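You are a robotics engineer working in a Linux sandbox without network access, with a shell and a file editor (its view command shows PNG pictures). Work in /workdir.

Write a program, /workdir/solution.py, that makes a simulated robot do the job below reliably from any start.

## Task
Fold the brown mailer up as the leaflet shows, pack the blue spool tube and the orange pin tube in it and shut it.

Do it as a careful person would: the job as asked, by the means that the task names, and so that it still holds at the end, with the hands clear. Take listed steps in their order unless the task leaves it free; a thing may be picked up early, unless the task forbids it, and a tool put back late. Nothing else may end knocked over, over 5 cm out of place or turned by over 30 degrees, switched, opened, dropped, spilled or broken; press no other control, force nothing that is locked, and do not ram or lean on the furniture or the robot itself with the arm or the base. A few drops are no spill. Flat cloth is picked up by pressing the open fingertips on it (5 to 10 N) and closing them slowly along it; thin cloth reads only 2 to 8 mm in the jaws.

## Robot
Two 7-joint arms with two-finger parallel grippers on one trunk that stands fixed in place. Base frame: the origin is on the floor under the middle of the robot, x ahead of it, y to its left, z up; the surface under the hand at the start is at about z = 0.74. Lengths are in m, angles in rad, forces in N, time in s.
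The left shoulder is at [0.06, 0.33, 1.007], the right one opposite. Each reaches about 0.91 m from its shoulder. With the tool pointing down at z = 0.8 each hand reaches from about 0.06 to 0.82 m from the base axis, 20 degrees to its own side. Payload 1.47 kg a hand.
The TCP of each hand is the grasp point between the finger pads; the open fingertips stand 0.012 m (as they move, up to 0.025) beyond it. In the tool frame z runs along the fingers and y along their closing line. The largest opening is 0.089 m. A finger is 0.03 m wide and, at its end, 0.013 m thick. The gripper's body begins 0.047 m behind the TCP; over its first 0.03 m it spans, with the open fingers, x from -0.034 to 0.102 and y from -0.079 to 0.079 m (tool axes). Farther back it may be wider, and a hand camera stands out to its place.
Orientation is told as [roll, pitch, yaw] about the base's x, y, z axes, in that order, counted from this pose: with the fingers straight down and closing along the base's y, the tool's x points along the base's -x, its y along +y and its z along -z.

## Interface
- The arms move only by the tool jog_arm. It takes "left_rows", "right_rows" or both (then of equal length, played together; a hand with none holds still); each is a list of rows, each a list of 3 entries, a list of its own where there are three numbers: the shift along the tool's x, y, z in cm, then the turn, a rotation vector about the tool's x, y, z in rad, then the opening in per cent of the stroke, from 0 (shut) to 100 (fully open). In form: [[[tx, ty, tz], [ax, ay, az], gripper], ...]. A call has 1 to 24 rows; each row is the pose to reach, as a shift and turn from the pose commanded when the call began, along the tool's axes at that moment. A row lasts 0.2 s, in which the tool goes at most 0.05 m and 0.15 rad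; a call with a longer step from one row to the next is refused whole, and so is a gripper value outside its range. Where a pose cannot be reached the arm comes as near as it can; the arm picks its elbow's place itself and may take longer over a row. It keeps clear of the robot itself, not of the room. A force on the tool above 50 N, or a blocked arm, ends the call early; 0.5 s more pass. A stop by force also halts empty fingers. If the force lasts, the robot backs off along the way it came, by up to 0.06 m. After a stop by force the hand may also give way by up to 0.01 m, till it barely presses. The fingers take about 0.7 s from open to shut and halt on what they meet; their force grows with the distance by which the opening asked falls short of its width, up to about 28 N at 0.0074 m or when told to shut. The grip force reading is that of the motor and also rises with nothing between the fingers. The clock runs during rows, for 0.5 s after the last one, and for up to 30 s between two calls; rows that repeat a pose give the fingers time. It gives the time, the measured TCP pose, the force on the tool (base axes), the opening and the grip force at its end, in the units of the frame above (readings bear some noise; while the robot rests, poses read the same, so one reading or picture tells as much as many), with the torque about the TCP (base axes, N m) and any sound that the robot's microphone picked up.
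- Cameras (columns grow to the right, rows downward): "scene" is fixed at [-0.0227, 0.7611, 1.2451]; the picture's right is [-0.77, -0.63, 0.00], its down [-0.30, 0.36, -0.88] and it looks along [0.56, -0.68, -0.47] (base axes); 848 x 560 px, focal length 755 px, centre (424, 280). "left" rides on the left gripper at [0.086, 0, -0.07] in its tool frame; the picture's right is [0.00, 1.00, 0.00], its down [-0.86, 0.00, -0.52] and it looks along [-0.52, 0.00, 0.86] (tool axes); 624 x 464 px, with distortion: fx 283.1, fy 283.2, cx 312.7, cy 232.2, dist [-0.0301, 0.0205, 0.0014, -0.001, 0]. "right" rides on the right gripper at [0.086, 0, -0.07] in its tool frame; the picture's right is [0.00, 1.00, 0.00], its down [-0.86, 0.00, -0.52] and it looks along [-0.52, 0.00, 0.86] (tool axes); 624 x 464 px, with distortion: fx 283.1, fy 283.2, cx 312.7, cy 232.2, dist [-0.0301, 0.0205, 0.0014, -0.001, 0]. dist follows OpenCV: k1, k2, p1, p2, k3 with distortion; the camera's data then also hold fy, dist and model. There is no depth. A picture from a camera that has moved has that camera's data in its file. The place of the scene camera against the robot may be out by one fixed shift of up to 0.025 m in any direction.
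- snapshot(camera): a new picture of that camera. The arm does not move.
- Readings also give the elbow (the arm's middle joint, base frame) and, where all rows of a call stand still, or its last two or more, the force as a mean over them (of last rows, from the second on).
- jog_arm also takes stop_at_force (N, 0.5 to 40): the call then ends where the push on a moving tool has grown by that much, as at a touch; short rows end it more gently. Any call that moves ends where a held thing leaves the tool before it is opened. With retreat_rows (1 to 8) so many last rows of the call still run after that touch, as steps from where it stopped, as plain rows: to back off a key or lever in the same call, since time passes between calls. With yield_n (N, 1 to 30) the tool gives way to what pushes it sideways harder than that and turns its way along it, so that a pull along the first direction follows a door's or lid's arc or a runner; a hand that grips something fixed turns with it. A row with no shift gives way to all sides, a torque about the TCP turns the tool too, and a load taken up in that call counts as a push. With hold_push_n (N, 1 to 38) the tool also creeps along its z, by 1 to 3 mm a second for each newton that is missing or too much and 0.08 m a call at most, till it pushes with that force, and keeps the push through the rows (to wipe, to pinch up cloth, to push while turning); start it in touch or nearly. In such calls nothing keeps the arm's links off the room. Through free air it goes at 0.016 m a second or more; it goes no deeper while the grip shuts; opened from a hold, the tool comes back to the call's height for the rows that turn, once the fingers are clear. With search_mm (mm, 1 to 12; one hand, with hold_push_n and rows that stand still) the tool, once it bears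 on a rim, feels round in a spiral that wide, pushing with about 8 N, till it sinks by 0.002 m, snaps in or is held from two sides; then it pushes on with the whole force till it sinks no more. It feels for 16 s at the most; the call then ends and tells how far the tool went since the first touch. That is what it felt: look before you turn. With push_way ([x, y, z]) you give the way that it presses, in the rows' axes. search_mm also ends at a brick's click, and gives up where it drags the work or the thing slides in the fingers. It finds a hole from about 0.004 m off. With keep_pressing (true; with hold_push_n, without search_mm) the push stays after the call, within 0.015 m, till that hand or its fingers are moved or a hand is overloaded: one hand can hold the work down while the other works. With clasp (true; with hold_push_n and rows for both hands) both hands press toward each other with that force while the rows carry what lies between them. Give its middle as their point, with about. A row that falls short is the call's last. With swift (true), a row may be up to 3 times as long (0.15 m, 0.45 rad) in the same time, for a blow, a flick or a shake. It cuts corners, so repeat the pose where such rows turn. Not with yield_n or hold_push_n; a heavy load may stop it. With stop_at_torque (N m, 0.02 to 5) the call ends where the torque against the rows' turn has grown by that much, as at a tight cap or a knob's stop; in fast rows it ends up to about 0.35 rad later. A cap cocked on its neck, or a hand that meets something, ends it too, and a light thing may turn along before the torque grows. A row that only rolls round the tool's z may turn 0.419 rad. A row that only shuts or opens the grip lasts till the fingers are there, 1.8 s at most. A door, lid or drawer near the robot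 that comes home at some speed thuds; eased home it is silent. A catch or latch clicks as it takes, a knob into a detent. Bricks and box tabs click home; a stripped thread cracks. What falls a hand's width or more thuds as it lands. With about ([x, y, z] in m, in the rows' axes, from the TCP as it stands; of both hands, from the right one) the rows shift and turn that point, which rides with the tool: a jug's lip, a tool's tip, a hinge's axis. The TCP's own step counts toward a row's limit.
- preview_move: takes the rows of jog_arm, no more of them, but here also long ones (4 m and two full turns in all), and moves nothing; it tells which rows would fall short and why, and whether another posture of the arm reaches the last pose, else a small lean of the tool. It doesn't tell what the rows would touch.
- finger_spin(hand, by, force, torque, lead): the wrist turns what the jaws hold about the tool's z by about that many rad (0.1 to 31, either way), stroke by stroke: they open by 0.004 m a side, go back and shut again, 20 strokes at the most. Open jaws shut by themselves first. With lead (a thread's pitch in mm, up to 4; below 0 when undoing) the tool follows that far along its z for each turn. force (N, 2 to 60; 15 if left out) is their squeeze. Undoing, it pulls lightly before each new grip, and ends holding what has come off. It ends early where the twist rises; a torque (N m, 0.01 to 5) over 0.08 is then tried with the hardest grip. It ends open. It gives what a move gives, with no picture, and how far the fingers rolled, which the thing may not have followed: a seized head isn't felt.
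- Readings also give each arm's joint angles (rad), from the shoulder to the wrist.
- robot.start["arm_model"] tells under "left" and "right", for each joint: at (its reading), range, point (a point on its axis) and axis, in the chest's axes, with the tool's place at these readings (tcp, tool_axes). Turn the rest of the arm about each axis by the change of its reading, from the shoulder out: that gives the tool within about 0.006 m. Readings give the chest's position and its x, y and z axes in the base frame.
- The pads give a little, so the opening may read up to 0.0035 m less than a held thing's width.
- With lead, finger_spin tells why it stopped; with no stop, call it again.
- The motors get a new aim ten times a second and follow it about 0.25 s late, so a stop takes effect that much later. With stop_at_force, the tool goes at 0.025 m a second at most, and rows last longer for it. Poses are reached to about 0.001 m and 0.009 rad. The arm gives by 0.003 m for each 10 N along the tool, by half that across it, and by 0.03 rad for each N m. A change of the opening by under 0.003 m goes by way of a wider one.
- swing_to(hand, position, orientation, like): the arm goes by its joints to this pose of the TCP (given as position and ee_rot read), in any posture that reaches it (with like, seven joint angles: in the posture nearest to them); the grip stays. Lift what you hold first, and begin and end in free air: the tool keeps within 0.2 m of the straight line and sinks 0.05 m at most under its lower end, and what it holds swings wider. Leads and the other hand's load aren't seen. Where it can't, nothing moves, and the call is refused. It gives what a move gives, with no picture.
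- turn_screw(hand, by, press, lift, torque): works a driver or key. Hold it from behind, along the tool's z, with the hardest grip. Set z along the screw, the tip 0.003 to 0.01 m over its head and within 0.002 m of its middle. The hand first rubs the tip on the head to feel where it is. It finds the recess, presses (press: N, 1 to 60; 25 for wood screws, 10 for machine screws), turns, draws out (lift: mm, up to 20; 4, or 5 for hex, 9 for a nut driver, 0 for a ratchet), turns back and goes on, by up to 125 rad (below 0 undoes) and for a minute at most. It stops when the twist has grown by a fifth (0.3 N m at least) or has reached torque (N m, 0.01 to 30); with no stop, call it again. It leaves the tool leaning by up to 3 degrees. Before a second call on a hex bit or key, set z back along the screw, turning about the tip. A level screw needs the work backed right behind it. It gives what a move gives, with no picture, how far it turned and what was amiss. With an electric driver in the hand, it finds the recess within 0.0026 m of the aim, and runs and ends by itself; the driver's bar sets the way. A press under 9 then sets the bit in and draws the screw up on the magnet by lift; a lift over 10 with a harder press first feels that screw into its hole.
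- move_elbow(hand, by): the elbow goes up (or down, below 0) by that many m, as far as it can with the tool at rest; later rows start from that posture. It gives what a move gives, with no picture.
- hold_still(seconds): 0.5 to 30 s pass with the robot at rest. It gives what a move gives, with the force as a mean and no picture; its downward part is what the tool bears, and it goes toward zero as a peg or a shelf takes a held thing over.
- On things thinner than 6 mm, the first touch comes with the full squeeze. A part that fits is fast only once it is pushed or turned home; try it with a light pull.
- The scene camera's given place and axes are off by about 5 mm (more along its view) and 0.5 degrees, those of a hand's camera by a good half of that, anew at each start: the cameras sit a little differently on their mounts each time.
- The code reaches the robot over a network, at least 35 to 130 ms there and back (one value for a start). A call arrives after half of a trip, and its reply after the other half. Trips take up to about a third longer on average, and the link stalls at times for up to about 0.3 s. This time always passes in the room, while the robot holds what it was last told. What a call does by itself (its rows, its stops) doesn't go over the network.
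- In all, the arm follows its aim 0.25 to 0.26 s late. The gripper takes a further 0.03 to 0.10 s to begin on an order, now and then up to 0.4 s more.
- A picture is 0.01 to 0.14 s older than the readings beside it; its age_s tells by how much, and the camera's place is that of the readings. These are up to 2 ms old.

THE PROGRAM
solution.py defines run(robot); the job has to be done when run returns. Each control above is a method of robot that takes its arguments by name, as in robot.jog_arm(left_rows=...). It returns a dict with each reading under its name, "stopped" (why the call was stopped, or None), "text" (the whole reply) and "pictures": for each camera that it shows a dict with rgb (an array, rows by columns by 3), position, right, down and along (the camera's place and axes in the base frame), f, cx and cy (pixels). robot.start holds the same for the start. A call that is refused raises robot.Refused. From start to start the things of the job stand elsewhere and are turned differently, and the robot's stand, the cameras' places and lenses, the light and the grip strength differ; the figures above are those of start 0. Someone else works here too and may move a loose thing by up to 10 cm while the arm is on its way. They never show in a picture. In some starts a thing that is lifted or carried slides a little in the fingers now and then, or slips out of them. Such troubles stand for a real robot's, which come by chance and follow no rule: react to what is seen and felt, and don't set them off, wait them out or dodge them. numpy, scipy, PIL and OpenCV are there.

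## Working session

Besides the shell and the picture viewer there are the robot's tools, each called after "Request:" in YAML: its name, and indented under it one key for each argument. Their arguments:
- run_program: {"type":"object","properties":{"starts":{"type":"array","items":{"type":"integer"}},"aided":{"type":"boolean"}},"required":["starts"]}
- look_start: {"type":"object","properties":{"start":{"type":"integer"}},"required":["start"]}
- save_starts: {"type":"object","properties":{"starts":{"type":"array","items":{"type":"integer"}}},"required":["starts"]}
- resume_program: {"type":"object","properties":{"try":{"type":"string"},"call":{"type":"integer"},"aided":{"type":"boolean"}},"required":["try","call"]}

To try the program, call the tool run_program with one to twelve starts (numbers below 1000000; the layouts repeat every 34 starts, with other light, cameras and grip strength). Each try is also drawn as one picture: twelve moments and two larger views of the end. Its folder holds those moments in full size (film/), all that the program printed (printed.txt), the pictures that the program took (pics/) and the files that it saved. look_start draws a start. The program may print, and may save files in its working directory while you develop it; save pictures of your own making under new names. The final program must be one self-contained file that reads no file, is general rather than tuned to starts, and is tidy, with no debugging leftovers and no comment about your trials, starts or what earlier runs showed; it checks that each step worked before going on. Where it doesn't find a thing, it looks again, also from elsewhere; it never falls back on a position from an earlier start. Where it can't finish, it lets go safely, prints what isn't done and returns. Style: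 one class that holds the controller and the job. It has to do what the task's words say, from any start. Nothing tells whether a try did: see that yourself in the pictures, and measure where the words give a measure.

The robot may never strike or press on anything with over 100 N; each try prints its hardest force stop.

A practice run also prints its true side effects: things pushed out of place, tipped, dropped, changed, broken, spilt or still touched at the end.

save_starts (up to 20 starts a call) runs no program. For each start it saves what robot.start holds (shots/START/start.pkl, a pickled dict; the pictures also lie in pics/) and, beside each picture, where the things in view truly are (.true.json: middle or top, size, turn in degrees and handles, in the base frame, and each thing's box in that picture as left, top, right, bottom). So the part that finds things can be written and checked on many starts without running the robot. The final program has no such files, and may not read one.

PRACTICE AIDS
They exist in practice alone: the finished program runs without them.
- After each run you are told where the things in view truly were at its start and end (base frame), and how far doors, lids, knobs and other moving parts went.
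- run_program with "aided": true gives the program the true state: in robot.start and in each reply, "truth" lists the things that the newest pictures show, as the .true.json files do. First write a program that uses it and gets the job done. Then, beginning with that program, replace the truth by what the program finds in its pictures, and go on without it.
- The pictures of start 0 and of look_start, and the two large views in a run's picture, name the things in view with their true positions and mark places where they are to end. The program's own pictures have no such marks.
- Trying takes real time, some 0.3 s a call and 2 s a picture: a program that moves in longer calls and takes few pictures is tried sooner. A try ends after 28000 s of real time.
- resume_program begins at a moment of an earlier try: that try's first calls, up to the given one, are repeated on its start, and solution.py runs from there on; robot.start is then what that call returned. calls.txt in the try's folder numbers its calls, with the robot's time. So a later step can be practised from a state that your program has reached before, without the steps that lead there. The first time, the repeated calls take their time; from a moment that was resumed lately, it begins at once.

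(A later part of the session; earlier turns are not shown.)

```bash
cd /workdir; cat src/e_lay.py
```

```text
    # Finding the things and laying them out

    def survey(self):
        """Find the blank, calibrate the cameras on it, and map the table."""
        for ahead in (470, 560, 420):
            self.bring({"left": pose((-200, ahead, 300), (0, 10), -90), "right": pose((200, ahead, 300), (0, 10), 270)})
            overview = [self.view(camera) for camera in CAMERAS]
            self.state = self.search(overview, np.r_[0, 580, 0, 0 * self.state[3:]], (420, 240, 180), (30, 30, 15))
            x, y = np.clip(self.state[:2], (-120, 480), (120, 600))
            self.bring({"left": pose((x - 150, y, 220), spin=90), "right": pose((x + 150, y, 220), spin=90)})
            views = [self.view(camera) for camera in CAMERAS]
            self.mounts, self.mounts_known = 0 * self.mounts, np.diag(MOUNT_SLACK.ravel() ** -2)
            fit = self.fit(overview + views, self.state, np.r_[30, 30, 15, np.full(16, 0.3)], True)
            if fit.share > 0.75:
                break
        else:
            raise Unfinished("no flat blank is to be seen")
        self.state = fit.state
        self.map_table(overview + views, views[:2])

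    def map_table(self, views, facing_robot):
        """Find the table's edge and ends, what of it is clear, and the place for folding."""
        xs, ys = GRID[0, :, 0], GRID[:, 0, 1]
        near = cells_showing(facing_robot, *TABLE_TINT)[:, abs(xs) < 450]
        self.edge = np.median(ys[near.argmax(0)[near.any(0)]]) - CELL / 2
        table = cells_showing(views, *TABLE_TINT)
        self.sides = xs[table[(ys > self.edge) & (ys < self.edge + 250)].mean(0) > 0.3][[0, -1]]
        self.clear = table | cells_showing(views, 0, 0) & grown(mailer_footprint(self.state), 10, 10)
        for tube in (BLUE, ORANGE):
            self.tubes[tube.name] = place = self.find_tube(tube, views)
            self.clear |= grown(footprint(tube_corners(tube, place)), 25, 25)
        self.clear = cv2.morphologyEx(self.clear, cv2.MORPH_CLOSE, np.ones((7, 7), np.uint8))
        self.clear[ys < self.edge] = 0
        blocked = (ys > self.edge + 280) & (self.clear[:, abs(xs + 40) < 75].mean(1) < 0.8)
        self.home = vec(-40, max(self.edge + 40, np.clip(ys[blocked].min() - 275, 388, 412)), 0)
        self.stand = vec(-40, max(445, self.home[1]), 0)

    def next_stroke(self, place):
        """Where one drag takes the blank: first toward the table's edge, then round its middle."""
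        def middle(p):
            return p[:2] + 55 * vec(-sin(p[2]), cos(p[2]))

        shift, swivel = middle(self.home) - middle(place), np.clip(-place[2], -45, 45)
        if shift[1] < -25 and (abs(swivel) > 8 or abs(shift[0]) > 40):
            shift[0] = swivel = 0
        goal = np.r_[middle(place) + shift / max(1, np.linalg.norm(shift) / 130), place[2] + swivel]
        return np.r_[2 * goal[:2] - middle(goal), goal[2]]

    def needed_room(self):
        """The cells that the blank sweeps on its way home, and that the hands need round it there."""
        cells = footprint(corners((-330, 330), (self.home[1] - self.stand[1] - 110, 135), (0,)) + self.stand)
        place = self.state[:3]
        for _ in range(7):
            goal = self.next_stroke(place)
            for between in np.linspace(place, goal, 8):
                cells |= mailer_footprint(np.r_[between, self.state[3:]])
            place = goal
        return cells

    def in_the_way(self, tube):
        place = self.tubes[tube.name]
        return (grown(footprint(tube_corners(tube, place)), 20, 20) & self.needed_room()).any()

    def parking_place(self, tube):
        """The nearest place where a tube, pointing ahead, is out of the way and easy to reach."""
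        bad = grown(self.needed_room(), 50, tube.length / 2 + 35) | grown(1 - self.clear, 60, tube.length / 2 + 25)
        if tube.hand == "right":
            bad |= GRID[..., 0] > self.sides[1] - 105
        distance = np.linalg.norm(GRID[..., :2] - shoulder(tube.hand), axis=2)
        cost = np.linalg.norm(GRID[..., :2] - self.tubes[tube.name][:2], axis=2)
        cost[(bad > 0) | (distance > 670) | (distance < 340) | (GRID[..., 0] * shoulder(tube.hand)[0] < 0)] = np.inf
        if np.isinf(cost.min()):
            raise Unfinished(f"there is no room to put the {tube.name} aside")
        return np.r_[GRID[np.unravel_index(cost.argmin(), cost.shape)][:2], 90, 0]

    def park(self, tube):
        """Move a tube that lies in the way, or too far off for an upright hand."""
        def done():
            return not self.in_the_way(tube) and np.linalg.norm(self.tubes[tube.name][:2] - shoulder(tube.hand)) < 690

        def step():
            goal = self.parking_place(tube)
            held = self.pick(tube, by_ends=False)
            pitch = np.degrees(np.arcsin(tcp(held)[1][2, 0]))
            down = pose((goal[0], goal[1], held[2] + 1), (0, -pitch), 90, held[6])
            self.swing(tube.hand, raised(down, 55))
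            self.set_down(tube, [raised(down, 15)], down, 50)
            self.jog({tube.hand: [raised(self.aimed[tube.hand], 110)]})

        def check():
            self.tubes[tube.name] = self.find_tube(tube, [self.view(tube.hand)])

        self.achieve(f"the {tube.name} is in the way", done, step, check, 5)

    def drag(self):
        """Slide the flat blank one stroke toward home, under a finger of each hand."""
        start = self.state[:3].copy()
        goal = self.next_stroke(start)
        goal += np.clip(0.2 * (goal - start), (-12, -12, -5), (12, 12, 5))
        spots = [(x * k, y) for x, y in ((120, 0), (180, 0), (50, 0), (55, -80), (108, -76), (55, 80), (108, 78),
                                         (45, 160), (100, 165)) for k in (-1, 1)]

        def ends(spot):
            return np.array([place[:2] + turn_z(place[2])[:2, :2] @ spot for place in (start, goal)])

        def merit(pair):
            left, right = map(ends, pair)
            far = max(np.linalg.norm(way - shoulder(hand), axis=1).max() for hand, way in zip(HANDS, (left, right)))
            near = min(left[:, 1].min(), right[:, 1].min())
            return (min((right - left)[:, 0].min(), 235) - 4 * max(0, max(self.edge + 30, 380) - near)
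                    - max(0, far - 660) - 0.1 * abs(ends(np.mean(pair, 0) - (0, 20)) - (start[:2], goal[:2])).max()
                    - 0.05 * np.linalg.norm(np.subtract(*pair)))

        ways = {}
        for hand, spot in zip(HANDS, max(((a, b) for a in spots for b in spots), key=merit)):
            lean = reaching_lean(hand, ends(spot)[0])
            way = [carried(pose((*spot, 3)), place[:2], place[2]) for place in np.linspace(start, goal, 5)]
            ways[hand] = [touching(p[:3], UP, lean, 90 + p[5] - (start[2] + goal[2]) / 2) for p in way]
        self.bring({hand: raised(way[0], 110) for hand, way in ways.items()})
        self.jog({hand: [raised(way[0], 12)] for hand, way in ways.items()}, hold=1)
        self.jog({hand: [raised(way[0], -6)] for hand, way in ways.items()}, speed=6, hold=1)
        self.jog({hand: [raised(p, -6) for p in way[1:]] for hand, way in ways.items()}, speed=12, turn_rate=3.5, hold=1)
        self.jog({hand: [raised(way[-1], 15), raised(way[-1], 140)] for hand, way in ways.items()})
        self.state[:3] = start + 0.82 * (goal - start)

    def bring(self, poses):
        """Take both hands to room poses side by side, first the one that moves away from the other."""
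        order = HANDS if poses["left"][0] < self.aimed["left"][0] else HANDS[::-1]
        for hand in order:
            self.swing(hand, poses[hand])

    def lay_out(self):
        """Put the tubes aside and the blank square to the table's edge, with its front wall over it."""
        def done():
            return (abs(self.state[:3] - self.home) < (10, 5, 2)).all()

        def step():
            for tube in (BLUE, ORANGE):
                self.park(tube)
            self.drag()

        def check():
            views = [self.view(camera) for camera in CAMERAS]
            try:
                self.track(views, calibrate=True)
            except Setback:
                self.survey()

        for tube in (BLUE, ORANGE):
            self.park(tube)
        self.achieve("the blank does not slide into place", done, step, check, 12)
        self.look(*HANDS, calibrate=True)

    # Handling the tubes

    def find_tube(self, tube, views):
        """The place of a tube, from these views or else from further ones."""
        sign = np.sign(shoulder(tube.hand)[0])
        for x, y in ((300, 480), (150, 620), (350, 620), (50, 480), (None, None)):
            place = self.tube_in(views, tube)
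            if place is not None:
                return place
            if x:
                self.jog({tube.hand: [raised(self.aimed[tube.hand], max(0, 260 - self.aimed[tube.hand][2]))]})
                self.swing(tube.hand, pose((sign * x, y, 290), (0, 0), 90 + 180 * sign))
                views = [self.view(camera) for camera in CAMERAS]
        raise Unfinished(f"the {tube.name} is not to be seen")

    def pick(self, tube, by_ends):
        """Take a tube from the table by its sides or its ends, and lift it. Gives the pose of the grip."""
        hand, width = tube.hand, tube.length if by_ends else TUBE_WIDTH
        easy = 53 if hand == "left" else 127

        def grip(gap):
            place = self.tubes[tube.name]
            lean = reaching_lean(hand, place)
            spin = easy + wrap(place[2] + 90 * by_ends - easy, 180)
            axes = tool_axes(lean, spin)
            height = max(10, 6 + FINGER * abs(axes[2, 0]) + (gap / 2 + 7) * abs(axes[2, 1]))
            return pose(np.r_[place[:2], 13] + axes[:, 2] * (height - 13) / axes[2, 2], lean, spin, gap)

        def back(p, distance):
            return moved(p, *(-distance * tcp(p)[1][:, 2]))

        wide = OPEN if by_ends else 55
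        for distance in (120, 55, 55, 55):
            before = self.tubes[tube.name]
            if distance > 100 or np.linalg.norm((back(grip(wide), distance) - self.aimed[hand])[:6]) > 90:
                self.swing(hand, back(grip(wide), 120))
            self.jog({hand: [back(grip(wide), distance)]}, hold=1)
            self.tubes[tube.name] = self.find_tube(tube, [self.view(hand)])
            if distance < 100 and np.linalg.norm(self.tubes[tube.name][:2] - before[:2]) < 6:
                break
        self.jog({hand: [back(grip(wide), 26)]}, hold=1)
        self.jog({hand: [grip(wide)]}, stop_at_force=8)
        self.jog({hand: [grip(width - 8)]}, speed=4, hold=4)
        if abs(self.gap(hand) - width) > 4:
            raise Setback("the grip missed")
        held = self.aimed[hand]
        self.jog({hand: [raised(held, 60)]}, speed=20)
        return held

    def set_down(self, tube, way, down, gap):
        """Lower a held tube along a way of room poses until it is down, and open to gap."""
        hand = tube.hand
        self.jog({hand: way}, speed=20, hold=1)
        if self.gap(hand) < down[6] + 3:
            raise Setback("the tube slipped out")
        try:
            self.jog({hand: [down]}, stop_at_force=10)
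        except Setback:
            if self.aimed[hand][2] > down[2] + 15:
                raise
        self.jog({hand: [opened(self.aimed[hand], gap)]}, hold=3)

    def in_box(self, tube):
        """The corners of a tube in the mailer's frame."""
        return (tube_corners(tube, self.tubes[tube.name]) - np.r_[self.state[:2], 0]) @ turn_z(self.state[2])

    def pack(self, tube):
        """Lay the blue tube along the box's middle, or the orange one before it."""
        hand = self.side = tube.hand

        def done():
            return (abs(self.in_box(tube).mean(0)[:2]) < (60, 45)).all()

        def step():
            gap = self.pick(tube, by_ends=tube is ORANGE)[6]
            self.jog({hand: [raised(self.aimed[hand], 50)]})
            self.track([self.view(self.helper), self.view("scene")])
            if tube is BLUE:
                self.reach(pose((-220, -40, 120), (0, -10), 0))
                way = [pose((0, y, z), (0, -24), 0, gap) for y, z in ((-17, 105), (-7, 70), (6, 40), (11, 27))]
                wide = 33
            else:
                self.reach(pose((-220, -40, 120), (0, 0), -90))
                y = np.clip(self.in_box(BLUE)[:, 1].min() - 22, -29, -22)
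                way = [pose((0, y - back, z), (0, -4), -90, gap) for back, z in ((6, 100), (3, 70), (0, 28), (0, 14))]
                wide = OPEN
            way = [self.in_room(p) for p in way]
            self.set_down(tube, way[:-1], way[-1], wide)
            self.jog({hand: [opened(p, wide) for p in way[1::-1]]}, speed=20)
            self.move(pose((-190, -40, 150), (0, 0), self.pose_of(hand)[5], wide))

        def check():
            self.look(*HANDS)
            self.move(pose((-100, -10, 130), (-10, -5), 0))
            views = [self.view(hand)]
            self.move(pose((-165, 0, 140), (-20, 0), 0))
            inside = self.tube_in(views, tube, 2 * HALF)
            self.tubes[tube.name] = self.find_tube(tube, views) if inside is None else inside

        self.achieve(f"the {tube.name} is not in the box", done, step, check, 5)
```

```bash
cd /workdir; cat src/f_fold.py
```

```text
    # The front and back walls

    def crease_back(self):
        """Hold the back wall down, lift the floor by its overhanging end, then press the floor flat again."""
        def floor(angle):
            point = vec(-15, 51.5, HALF) + turn_x(-angle) @ vec(0, -33, HALF)
            return touching(point, turn_x(-angle) @ UP, (0, 0.45 * angle), 90)

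        def lift(angle, bite=0):
            return hook(51.5, 161.4, angle, np.interp(angle, (15, 50), (14, 28)), bite)

        hold = touching((15, 88, 3), UP, (0, 22), 90)
        self.reach(assist=moved(lift(0), 30, -12, 120))
        self.reach(raised(hold, 90))
        self.move([raised(hold, 40), raised(hold, 8)], [moved(lift(0), 0, -12, 50), moved(lift(0), 0, -12)], hold=1)
        self.move(raised(hold, -10), speed=6, hold=1)
        self.move(assist=lift(0, 3), speed=6, hold=1)
        self.move(assist=[lift(angle, 3) for angle in (5, 10, 15, 20, 30, 40, 50, 62, 75, 88, 100)], speed=20, hold=1)
        self.wait(4.5)
        self.move(assist=[lift(angle) for angle in (85, 70, 55, 42)] + [moved(lift(42), y=-35)])
        self.move([raised(hold, 15), moved(floor(48), 0, 6, 6)], moved(lift(42), y=-55))
        self.move([floor(angle) for angle in (48, 36, 24, 12, 0)], speed=8)
        self.move(raised(floor(0), -7), pose((70, -115, 140), (0, -20), 270), speed=12, hold=1)
        self.holder = self.worker

    def fold_front(self):
        """Hook the front wall from under the table's edge and bend it well over, so that it springs back upright."""
        def lift(angle, depth=14, bite=0):
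            over = max(0, angle - 90)
            return hook(-51.5, 58.4, angle, depth, bite, 38 + 0.15 * over, 27 + 0.22 * over)

        start = max(0, self.fold("front") - 4)
        self.reach(assist=moved(lift(start), 30, -15, 110))
        self.move(assist=[moved(lift(start), 0, -15, 50), moved(lift(start), 0, -12)], hold=1)
        self.move(assist=lift(start, bite=5), speed=6, hold=1)
        self.move(assist=[lift(a, bite=6 - a / 10) for a in (10, 20, 30, 45, 60) if a > start]
                  + [lift(a, 12) for a in (75, 90, 105, 120, 135, 144)], speed=12, hold=2)
        self.wait(8)
        self.move(assist=[lift(120), lift(95), lift(78), moved(lift(78), 0, -10, 10), moved(lift(78), 80, -10, 65)])

    def fold_back(self):
        """Hold a side panel down and push the back wall, with the lid on it, up and well over."""
        def push(angle, radius, depth=0, x=15, lean=8):
            return mirrored_in_y(hook(-51.5, radius, angle, depth, 0, x, lean))

        def lift(angle, depth=56):
            return push(angle, 210.5, depth, -35 + 0.7 * (angle - 44), -4 + 0.23 * max(0, angle - 62))

        start = self.fold("back") + 2
        hold = touching((170, -5, 3), UP, (15, 0), 0)
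        behind = moved(lift(start, 52), y=14)
        above = raised(behind, 78) - vec(0, 0, 0, 0, 8, 0, 0)
        if self.holder:
            self.holder = None
            self.move([raised(self.pose_of(self.worker), 110), pose((-35, 120, 185), (0, -10), 90), above])
        else:
            self.reach(moved(above, -150))
            self.move(above)
        self.reach(assist=pose((170, -15, 110), (15, 0), 0))
        self.move(behind, raised(hold, 8), hold=1)
        self.move(assist=raised(hold, -7), speed=6, hold=1)
        self.move([lift(a) for a in (start, 52, 62, 74, 80, 90, 100, 114) if a >= start], speed=25, hold=1)
        self.move([push(117, 120), push(120, 70)], speed=15, hold=1)
        self.move([push(a, 70) for a in (128, 136, 146)], speed=8, hold=2)
        self.wait(8)
        away = moved(push(92, 150), 0, 30, 10)
        self.move([push(125, 70), push(112, 80), push(108, 150), push(92, 150), away])
        self.move([moved(away, -90, 0, 30), pose((-215, 60, 170), (0, 0), 90)], raised(hold, 110))

    def raise_walls(self):
        self.move(*(opened(self.pose_of(hand), 0) for hand in HANDS))
        self.crease("back", self.crease_back, 42, 25, "right")
        self.crease("front", self.fold_front, 85, 74, "right")
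        self.crease("back", self.fold_back, 85, 74, *HANDS)

    def hold_front(self, x=45, z=16, lean=12):
        """Pinch the front wall with the helping hand and bear down on it."""
        def grip(gap=0, y=0):
            return pose((x, y - 51.5, z), (lean, 0), 0, gap)

        def step():
            wide = grip(36, -np.clip(45 * cos(self.fold("front")), -5, 9))
            self.reach(assist=moved(wide, 70, -10, 125 - z))
            self.move(assist=[moved(wide, 15, 0, 90 - z), moved(wide, 13, 0, 75 - z), wide], speed=25, hold=1)
            self.move(assist=[grip(20, -1), grip()], speed=5, hold=3)
            if not 1 < self.gap(self.helper) < 7:
                raise Setback("the fingers missed the wall")
            self.move(assist=raised(grip(), -4), speed=6, hold=2)
            self.holder = self.helper

        self.achieve("the front wall cannot be gripped", lambda: self.holder, step,
                     lambda: self.look(self.worker, guesses=({"front": 90}, {})))

    def release_front(self):
        loose = opened(raised(self.pose_of(self.helper), 4), 24)
        self.move(assist=[opened(loose, 0), loose], hold=2)
        over = moved(loose, 0.2 * (78 - loose[2]), 0, 78 - loose[2])
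        self.move(assist=[over, pose((130, -70, 115), (5, 0), 0, 24), pose((200, -50, 140), (5, 0), 0)], speed=30)
        self.holder = None

    def slide_to(self, place):
        """Slide the mailer by its held front wall."""
        grip = self.pose_of(self.helper)
        self.move(assist=raised(grip, 6))
        self.state[:3] = place
        self.move(assist=raised(grip, 6), speed=12, turn_rate=2.5)
        self.move(assist=grip, speed=6, hold=1)

    # The ears

    def back_ear(self, angle, height, radius, wall=85):
        """A point on the outer face of the back ear, and the normal there."""
        axes = turn_x(wall) @ turn_y(angle)
        return vec(-85, 51.5, HALF) + axes @ vec(-radius, height, -HALF), -axes[:, 2]

    def crease_back_ear(self):
        """Break the back ear's crease from behind, low down, so that the wall does not go with it."""
        def push(angle):
            def at(*values):
                return np.interp(angle, (0, 30, 55, 90, 125), values)

            lean, spin = (at(-36, -42, -36, -40, -44), at(24, 4, -8, -17, -17)), at(186, 212, 205, 180, 180)
            if angle > 40:
                return touching(*self.back_ear(angle, at(0, 0, 16, 23, 26), at(0, 0, 42, 37, 37), at(0, 0, 90, 86, 86)),
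                                lean, spin)
            point = self.back_ear(angle, at(17, 16, 16, 0, 0), 43, at(85, 88, 88, 0, 0))[0]
            return pose(point, lean, spin, contact=(FINGER, -12.7, -5))

        behind = moved(push(0), y=12)
        self.reach(pose((-230, 20, 130), (-10, 0), 170))
        self.move([moved(behind, -45, 0, 60), moved(behind, -25, 0, 5), behind], hold=1)
        self.move([push(a) for a in (0, 10, 20, 30, 40, 55, 70, 85, 100, 116)], speed=12, hold=12)
        self.move([push(a) for a in (100, 80, 62)] + [moved(push(62), -30, 0, 30), pose((-200, -10, 125), (-5, 0), 180)])

    def press_back_ear(self):
        """Bend the back ear far over with an upright finger, so that it stays square."""
        def push(angle):
            return touching(*self.back_ear(angle, 13, 27), (1, np.interp(angle, (60, 120), (-26, -21))), -75)

        start = np.clip(self.fold("back ear") + 4, 50, 80)
        before = moved(push(start), -8, -4)
        self.reach(pose((-170, -10, 110), (0, -10), -75))
        self.move([moved(before, -5, -25, 60), before], hold=1)
        self.move([push(a) for a in (start + 8, 90, 110, 130, 145, 158)], speed=12, hold=6)
        self.wait(5)
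        self.move([push(130), push(105), push(85), moved(push(85), -10), moved(push(85), -12, -25, 60),
                   pose((-170, -15, 115), (-5, -10), -60)])

    def square_back(self):
        """Push the back wall upright by the lid's wing."""
        def push(y):
            return pose((-122, y + 8, 112), (-22, 0), 0)

        self.reach(pose((-190, 10, 120), (-15, 0), 0))
        self.move([pose((-190, 100, 120), (-22, 0), 0), push(100)])
        self.move(push(54), speed=15, hold=3)
        self.move([push(80), pose((-200, 90, 120), (-22, 0), 0), pose((-200, 0, 130), (-15, 0), 0)])

    def fold_front_ear(self):
        def push(angle):
            axes = turn_z(-angle)
            return touching(vec(-85, -52, 34) + axes @ vec(-30, -HALF, 0), -axes[:, 1],
                            (-14, np.interp(angle, (20, 90), (0, -15))), 175)

        start = np.clip(self.fold("front ear") - 5, 0, 70)
        before = moved(push(start), -14 * sin(start), -14 * cos(start))
        self.reach(pose((-190, -30, 115), (-10, 0), 175))
        self.move([raised(before, 50), before], hold=1)
        self.move([push(a) for a in (start, 20, 40, 60, 80, 100, 120, 140, 158) if a >= start], speed=15, hold=16)
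        self.move([push(a) for a in (135, 110, 85, 70)] + [moved(push(70), -20, -10, 45),
                                                          pose((-190, -30, 115), (-10, 0), 175)])

    # The side walls

    def lift_side(self):
        """Roll the blank on its far side, get a finger under the side panel and crease it."""
        def lift(angle, depth, bite=0):
            axes = turn_y(angle)
            end = vec(-88.3, -22, HALF) + axes @ vec(bite - 123.3, 0, -HALF)
            way = vec(-sin(35), 0, cos(35)) if angle < 55 else -axes[:, 0]
            return pose(end - depth * way, (-35, 0), 0, contact=(FINGER, 0, 0))

        down = self.pose_of(self.helper)
        level = raised(down, 4)
        roll, pivot = (7.5, 88) if self.fold(f"{self.helper} outer") > 45 else (5.3, 212)
        rolled = np.r_[vec(pivot, 0, 0) + turn_y(roll) @ (level[:3] - (pivot, 0, 0)), level[3] + roll, level[4:]]
        under = raised(lift(0, 15, 4), 33)
        self.reach(pose((-220, -10, 110), (-20, 0), 0))
        self.move([moved(under, -20, 10, 50), moved(under, -25)], [level, rolled], hold=1)
        try:
            self.move(under, speed=8, hold=1)
            self.move([lift(25, 15, 5), lift(35, 15, 5), lift(40, 17, 5)], [(level + rolled) / 2, level, down],
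                      speed=8, hold=4)
        except Setback:
            self.move(assist=down, speed=8)
            raise
        self.move([lift(a, 20, 3) for a in (50, 60, 75, 85, 96)], speed=20, hold=10)
        self.move([lift(a, 20) for a in (70, 50, 42)] + [moved(lift(42, 20), -14), moved(lift(42, 20), -16, 0, 70)])

    def roll_side(self):
        """Stand the outer wall up, roll the inner wall over the ears and squeeze it until its tab clicks in."""
        def behind_end(outer, top, depth=16):
            def along(angle):
                return vec(-cos(angle), 0, sin(angle))

            total = outer + top
            normal = vec(-sin(total), 0, -cos(total))
            spin, gap = np.interp(total, (46, 90, 180), (-52, -62, -82)), np.interp(top, (30, 90), (30, 62))
            end = vec(-88.3, -4, HALF) + 59 * along(outer) + 6.7 * along(outer + top / 2) + 57.6 * along(total)
            if total < 90:
                finger = touching(end + HALF * normal - depth * UP, vec(-1, 0, 0), (0, 0), spin)
            else:
                finger = touching(end + HALF * normal - depth * along(total), normal, (0, 0), spin)
            return opened(moved(finger, gap / 2 * sin(spin), -gap / 2 * cos(spin)), gap)

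        def jaws(z, gap, outside=-89.5):
            return pose((outside + gap / 2, -8, z), (0, 0), -90, gap)

        start = np.clip(self.fold("outer"), 35, 58)
        before = moved(behind_end(start, 0, 24), -18)
        self.reach(moved(before, 0, 0, 70))
        self.move([moved(before, -5, 0, 30), before])
        self.move([behind_end(start, 0, 24), behind_end(60, 0, 21), behind_end(75, 0, 18), behind_end(90, 0)],
                  speed=20, hold=3)
        self.move([behind_end(91, top) for top in (15, 30, 45, 60, 75, 90)], speed=10, hold=5)
        self.move([jaws(44, 54, -93), jaws(27, 43)], speed=8, hold=3)
        self.move([jaws(19, 32), jaws(18, 26)], speed=4, hold=3)
        self.move([jaws(19, 18), jaws(20, 10), opened(jaws(20, 10), 0)], speed=3, hold=4)
        self.move(opened(jaws(20, 10), 5.5), hold=4)
        self.move([opened(jaws(z, 10), 5.5) for z in (10, 5)], speed=4, hold=4)
        self.move([opened(jaws(16, 10), 5.5), opened(jaws(16, 10), 24), opened(jaws(76, 10), 24)])
        top = pose((-84, -8, 62), (0, 0), -90)
        self.move([raised(top, 14), raised(top, 8)], hold=2)
        self.move(raised(top, -8), speed=3, hold=3)
        self.move([raised(top, 20), moved(top, -80, 0, 60)])

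    def build_side(self, side):
        """Fold in both ears of one side and lock its double wall over them."""
        self.side = side
        self.hold_front()
        if (abs(self.state[:3] - self.stand) > (25, 15, 6)).any():
            self.slide_to(self.stand)
            self.look(self.worker)
        self.crease("back ear", self.crease_back_ear, 58, 42)
        self.crease("back ear", self.press_back_ear, 85, 78)
        self.crease("back", self.square_back, 86, 82)
        self.crease("front ear", self.fold_front_ear, 85, 78)
        self.crease("outer", self.lift_side, 46, 30)
        shapes = [dict(zip(("outer", "top", "inner"), angles)) for angles in ((90, 90, 90), (51, 54, 40), (48, 0, 0))]
        self.achieve(f"the {side} wall does not lock", lambda: self.fold("outer") > 78, self.roll_side,
                     lambda: self.look(self.worker, guesses=shapes))
        for name in ("outer", "top", "inner", "front ear", "back ear"):
            self.state[self.panel(name) + 2] = 90
        if side == "right":
            self.slide_to(vec(-20, max(490, self.edge + 52), 0))
        self.release_front()
        self.look(*HANDS)

    # The lid

    def fold_wing(self):
        """Bend a wing of the upright lid far over, so that it stays square."""
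        def push(angle):
            def at(*values):
                return np.interp(angle, (0, 30, 60, 90, 130, 165), values)

            axes = turn_z(angle)
            point = vec(-77, 51.5, 60.6 + at(47, 47, 50, 52, 55, 55)) + axes @ vec(-at(45, 45, 40, 38, 38, 38), HALF, 0)
            lean, spin = (at(-28, -34, -36, -40, -45, -45), at(18, 4, -6, -12, -18, -24)), at(186, 210, 200, 185, 180, 180)
            if angle <= 30:
                return pose(point, lean, spin, contact=(FINGER, -12.7, -5))
            return touching(point, axes[:, 1], lean, spin)

        behind = moved(push(0), y=14)
        self.reach(pose((-200, 40, 150), (-15, 0), 180))
        self.move([moved(behind, -50, 0, 10), behind], hold=1)
        self.move([push(a) for a in (0, 10, 20, 30, 45, 60, 75, 90, 110, 130, 145, 160)], speed=12, hold=4)
        self.wait(5)
        self.move([push(135), push(110), push(88), moved(push(88), -60, 0, 30), pose((-200, 0, 160), (-10, 0), 180)])

    def crease_flap(self):
        """Pinch the tuck flap from the side and turn it forward."""
        lid = turn_x(self.fold("back") + self.fold("lid") - 90)

        def pinch(angle, gap=0, x=-56):
            point = vec(x, 51.5, 60.6) + lid @ (99.4 * UP + turn_x(angle) @ (28 * UP))
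            return pose_from_axes(point, lid @ turn_x(angle) @ turn_y(-80) @ TOOL_DOWN, gap, 180 - 0.85 * angle)

        start = max(0, self.fold("flap"))
        self.reach(raised(pinch(start, x=-135), 15))
        self.move([pinch(start, 30, -110), pinch(start, 30)], hold=1)
        self.move([pinch(start, 15), pinch(start)], speed=5, hold=3)
        self.move([pinch(a) for a in (start, 10, 20, 30, 45, 60, 72) if a >= start], turn_rate=4, hold=8)
        self.move([pinch(55), pinch(40), pinch(40, 24), pinch(40, 24, -135), pinch(40, 0, -160)])

    def prepare_lid(self, side):
        self.side = side
        self.hold_front(30, 36, 5)
        self.crease("wing", self.fold_wing, 90, 80)
        if side == "left":
            self.crease("flap", self.crease_flap, 35, 22)
        self.release_front()
        self.look(*HANDS)

    def tuck_in(self):
        """Shut the lid with open jaws: the front finger folds the flap in while the rear one drives the lid."""
        hinge = vec(26, 51.5, 60.6)

        def on_flap(lid, flap, radius=37):
            """The lid stands at lid degrees from shut; the front finger is radius from the flap's crease."""
            tilt = lid - flap
            lean = (-12, np.interp(tilt, (-85, -48, 5, 55), (-19, -12, 4, 14)))
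            axes, normal, lid_normal = tool_axes(lean, 180), turn_x(-tilt) @ UP, turn_x(-lid) @ UP
            inner = normal @ axes[:, 1] > 0
            point = (hinge + turn_x(-lid) @ vec(0, -99.4, 0) + turn_x(-tilt) @ vec(0, -radius - 7 * inner, HALF)
                     + normal * FINGER * abs(normal @ axes[:, 0]) + 7 * inner * axes[:, 1])
            gap = 56
            if lid < 55:
                gap = (lid_normal @ (hinge - point) + np.interp(lid, (28, 38), (0, 2))
                       + FINGER * abs(lid_normal @ axes[:, 0])) / (lid_normal @ axes[:, 1])
            return pose(point, lean, 180, gap, (0, -gap / 2, 0))

        def on_lid(lid, radius, lean):
            normal = turn_x(-lid) @ UP
            lift = HALF + FINGER * abs(normal @ tool_axes((-12, lean), 180)[:, 0])
            return pose(hinge + turn_x(-lid) @ vec(0, -radius, lift), (-12, lean), 180, 52, (0, 26, 0))

        press = pose((97, -15, 62.9), (20, 0), 0)
        self.reach(assist=moved(press, 80, 0, 70))
        self.move(assist=[moved(press, 10, 0, 30), raised(press, 6)], hold=1)
        self.move(assist=raised(press, -11), speed=5, hold=2)
        above = on_flap(180 - self.fold("back") - self.fold("lid"), self.fold("flap"))
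        self.reach(pose((-170, 30, 240), (-10, 0), 180))
        self.move([pose((-60, 40, 260), (-10, 0), 180), raised(above, 45), raised(above, 10)], hold=1)
        self.move([above] + [on_flap(*a) for a in ((88, 45), (87, 55), (87, 65), (86, 75), (85, 85))], speed=8, hold=3)
        self.move([on_flap(*a) for a in ((75, 85), (62, 85), (50, 85), (38, 86))], speed=8, hold=3)
        self.move([on_flap(36, 98), on_flap(35, 111)], speed=8, hold=3)
        last = on_flap(16, 103, 18)
        self.move([on_flap(31, 112, 36), on_flap(27, 112, 34), on_flap(22, 110, 27), last], speed=6, hold=3)
        radius = np.linalg.norm((last[:3] + tcp(last)[1][:, 1] * last[6] / 2 - hinge)[1:])
        self.move([on_lid(lid, radius, lean) for lid, lean in ((15, -15), (8, -8), (0, -2), (-4, 0), (-7, 0))],
                  speed=4, hold=2)
        self.wait(6)
        self.move(raised(on_lid(0, radius, 0), 60), speed=8)
        self.move(pose((-170, 0, 160), (0, 0), 180), [raised(press, 30), pose((190, 0, 160), (0, 0), 0)])

    def shut(self):
        self.side = "left"
        shapes = [{"lid": lid, "flap": flap} for lid, flap in ((90, 90), (70, 85), (45, 60), (20, 50), (0, 35))]
        self.achieve("the lid does not stay shut", lambda: self.fold("lid") > 84, self.tuck_in,
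                     lambda: self.look(*HANDS, guesses=shapes))

    # The job

    def stages(self):
        return [("find the things", self.survey),
                ("lay out the blank", self.lay_out),
                ("raise the front and back walls", self.raise_walls),
                ("lock the left wall", lambda: self.build_side("left")),
                ("lock the right wall", lambda: self.build_side("right")),
                ("pack the blue spool tube", lambda: self.pack(BLUE)),
                ("pack the orange pin tube", lambda: self.pack(ORANGE)),
                ("fold the right wing", lambda: self.prepare_lid("right")),
                ("fold the left wing and the flap", lambda: self.prepare_lid("left")),
                ("shut the lid", self.shut)]

    def run(self):
        stages = self.stages()
        for index, (_, stage) in enumerate(stages):
            try:
                stage()
            except (Unfinished, Setback, self.robot.Refused) as trouble:
                self.back_off(*HANDS)
                print(f"Stopped: {trouble}. Not done: {', '.join(name for name, _ in stages[index:])}.")
                return
        print("The mailer is folded, packed and shut.")


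def run(robot):
    MailerJob(robot).run()
```

```bash
cd /workdir; cat mk.py; cat tr.py; cat vt.py; cat lg.sh; cat mont.py; ls runs; ls runs/041*; head -5 runs/041*/calls.txt
```

```text
"""mk.py [run call]: build solution.py; with run+call the commanded poses of that moment are baked in"""
import sys,re,os
from numpy import array
import numpy as np
pre='AT=None\n'
if len(sys.argv)>2:
    run=[d for d in os.listdir('runs') if d.startswith(sys.argv[1])][0];call=int(sys.argv[2])
    t=[float(l.split()[1]) for l in open(f'runs/{run}/calls.txt') if l.split()[0]==str(call)][0];at={}
    for l in open(f'runs/{run}/q.txt'):
        d=eval(l)
        if d['t']<=t+.06:
            for h,r in d['rows'].items():at[h]=r[-1]
    pre=f'AT={at}\n';print(run,t,at)
open('solution.py','w').write(pre+open('core1.py').read()+open('steps.py').read()+open('j.py').read())
import json,pickle,numpy as np
def things(i):
    T={}
    for c in ('scene','left','right'):
        for t in json.load(open(f'shots/{i}/pics/000_{c}.true.json'))['things']:T[t['name']]=t
    return T
def room(p): return np.array([-p[1],p[0],p[2]-.74])*1000
def pose(t): return np.r_[room(t['centre'])[:2],(t['yaw']+270)%360-180]
def start(i): return pickle.load(open(f'shots/{i}/start.pkl','rb'))
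"""offline vision harness"""
import time,sys
src=''.join(open(f'src/{n}.py').read() for n in('a_head','b_model','c_pics'))+'''
class Vis:
    def __init__(s,reading):s.reading=reading;s.tint={};s.mounts=np.zeros((3,6))
    def measured(s,hand):
        axes=TO_ROOM@Rotation.from_euler('xyz',s.reading[hand+'_ee_rot']).as_matrix()@TOOL_DOWN;gap=min(OPEN,1000*s.reading[hand+'_finger_gap'])
        return pose_from_axes(to_room(s.reading[hand+'_position'])+axes[:,2]*tip_length(gap),axes,gap,0)
'''+open('src/d_vis.py').read()
exec(src)
import tr
np.set_printoptions(precision=2,suppress=True,linewidth=200)
def overlay(v,state,rgb=None,sc=1,reach=3):
    im=np.exp(v.light)[...,None]*np.exp(np.stack([-(v.yellow+.3),0*v.red,v.red+.17],-1))
    im=(255*np.clip(im/190,0,1)**.8*(.6+.4*v.free[...,None])).astype('u1');im=cv2.resize(im,None,fx=sc,fy=sc,interpolation=cv2.INTER_CUBIC)
    m=match_edges(v,panel_frames(state),reach)
    for p,n,o,q,ol,g in zip(m.pixels,m.normal,m.offset,m.quality,m.outline,m.grain):
        good=q>.25 and abs(o)<1.2+1.2/g
        cv2.circle(im,tuple(((p+.5)*sc*16-8).astype(int).tolist()),20,((0,255,0) if ol else (255,255,0)) if good else ((0,0,255) if ol else (255,0,255)),-1,cv2.LINE_AA,4)
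    return im
def sheet(ims,cols,f='view/m.png'):
    h=max(a.shape[0] for a in ims);w=max(a.shape[1] for a in ims);out=np.zeros((h*((len(ims)+cols-1)//cols),w*cols,3),'u1')
    for i,a in enumerate(ims): out[i//cols*h:i//cols*h+a.shape[0],i%cols*w:i%cols*w+a.shape[1]]=a
    cv2.imwrite(f,out)
#!/bin/bash
# compact log of the newest run (or $1)
d=${1:-$(ls -dt runs/* | head -1)}
sed -e "s/ \(fw\|bw\|lbe\|lfe\|rbe\|rfe\|low\|row\|liw\|riw\|lwt\|rwt\)=\(89\|90\)//g" -e 's/array(//g; s/\.,/,/g; s/\.\]/]/g; s/np.float64//g; s/  */ /g; s/ ([0-9]*) / /; s/\[ /[/g' $d/log.txt | cut -c1-220 | awk '/^ SNAP/{printf "%s\n",$0;next}{print}'
import sys,cv2,numpy as np
# mont.py cols scale [crop x0,y0,x1,y1|-] files...
cols=int(sys.argv[1]);sc=float(sys.argv[2]);crop=sys.argv[3];fs=sys.argv[4:]
ims=[]
for f in fs:
    a=cv2.imread(f)
    if crop!='-' and a.shape[1]>700:
        x0,y0,x1,y1=map(int,crop.split(','));a=a[y0:y1,x0:x1]
    a=cv2.resize(a,None,fx=sc,fy=sc,interpolation=cv2.INTER_CUBIC if sc>1 else cv2.INTER_AREA)
    a=(255*(a/255.)**0.7).astype('u1')
    cv2.putText(a,f.split('/')[-1][:-4],(3,14),0,0.5,(0,255,255),1);ims.append(a)
h=max(a.shape[0] for a in ims);w=max(a.shape[1] for a in ims)
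out=np.zeros((h*((len(ims)+cols-1)//cols),w*cols,3),'u1')
for i,a in enumerate(ims): out[i//cols*h:i//cols*h+a.shape[0],i%cols*w:i%cols*w+a.shape[1]]=a
cv2.imwrite('/workdir/view/m.png',out)
003_start0
004_start14
005_start25
006_start19
006_start25
007_start19
008_start19
009_start19
010_start19
011_start19
012_start14
013_start19
014_start19
015_start19
016_start19
017_start19
018_start19
019_start19
020_start25
021_start0
022_start25
023_start25
024_start25
025_start25
026_start25
027_start25
028_start25
029_start25
030_start25
031_start25
032_start25
033_start25
034_start25
035_start25
036_start25
037_start25
038_start25
039_start25
040_start25
041_start25
calls.txt
film
film.png
log.txt
pics
printed.txt
q.txt
solution.py
1 5.9 s jog_arm
2 7.1 s jog_arm
3 8.7 s jog_arm
4 13.5 s jog_arm
5 14.5 s jog_arm
```

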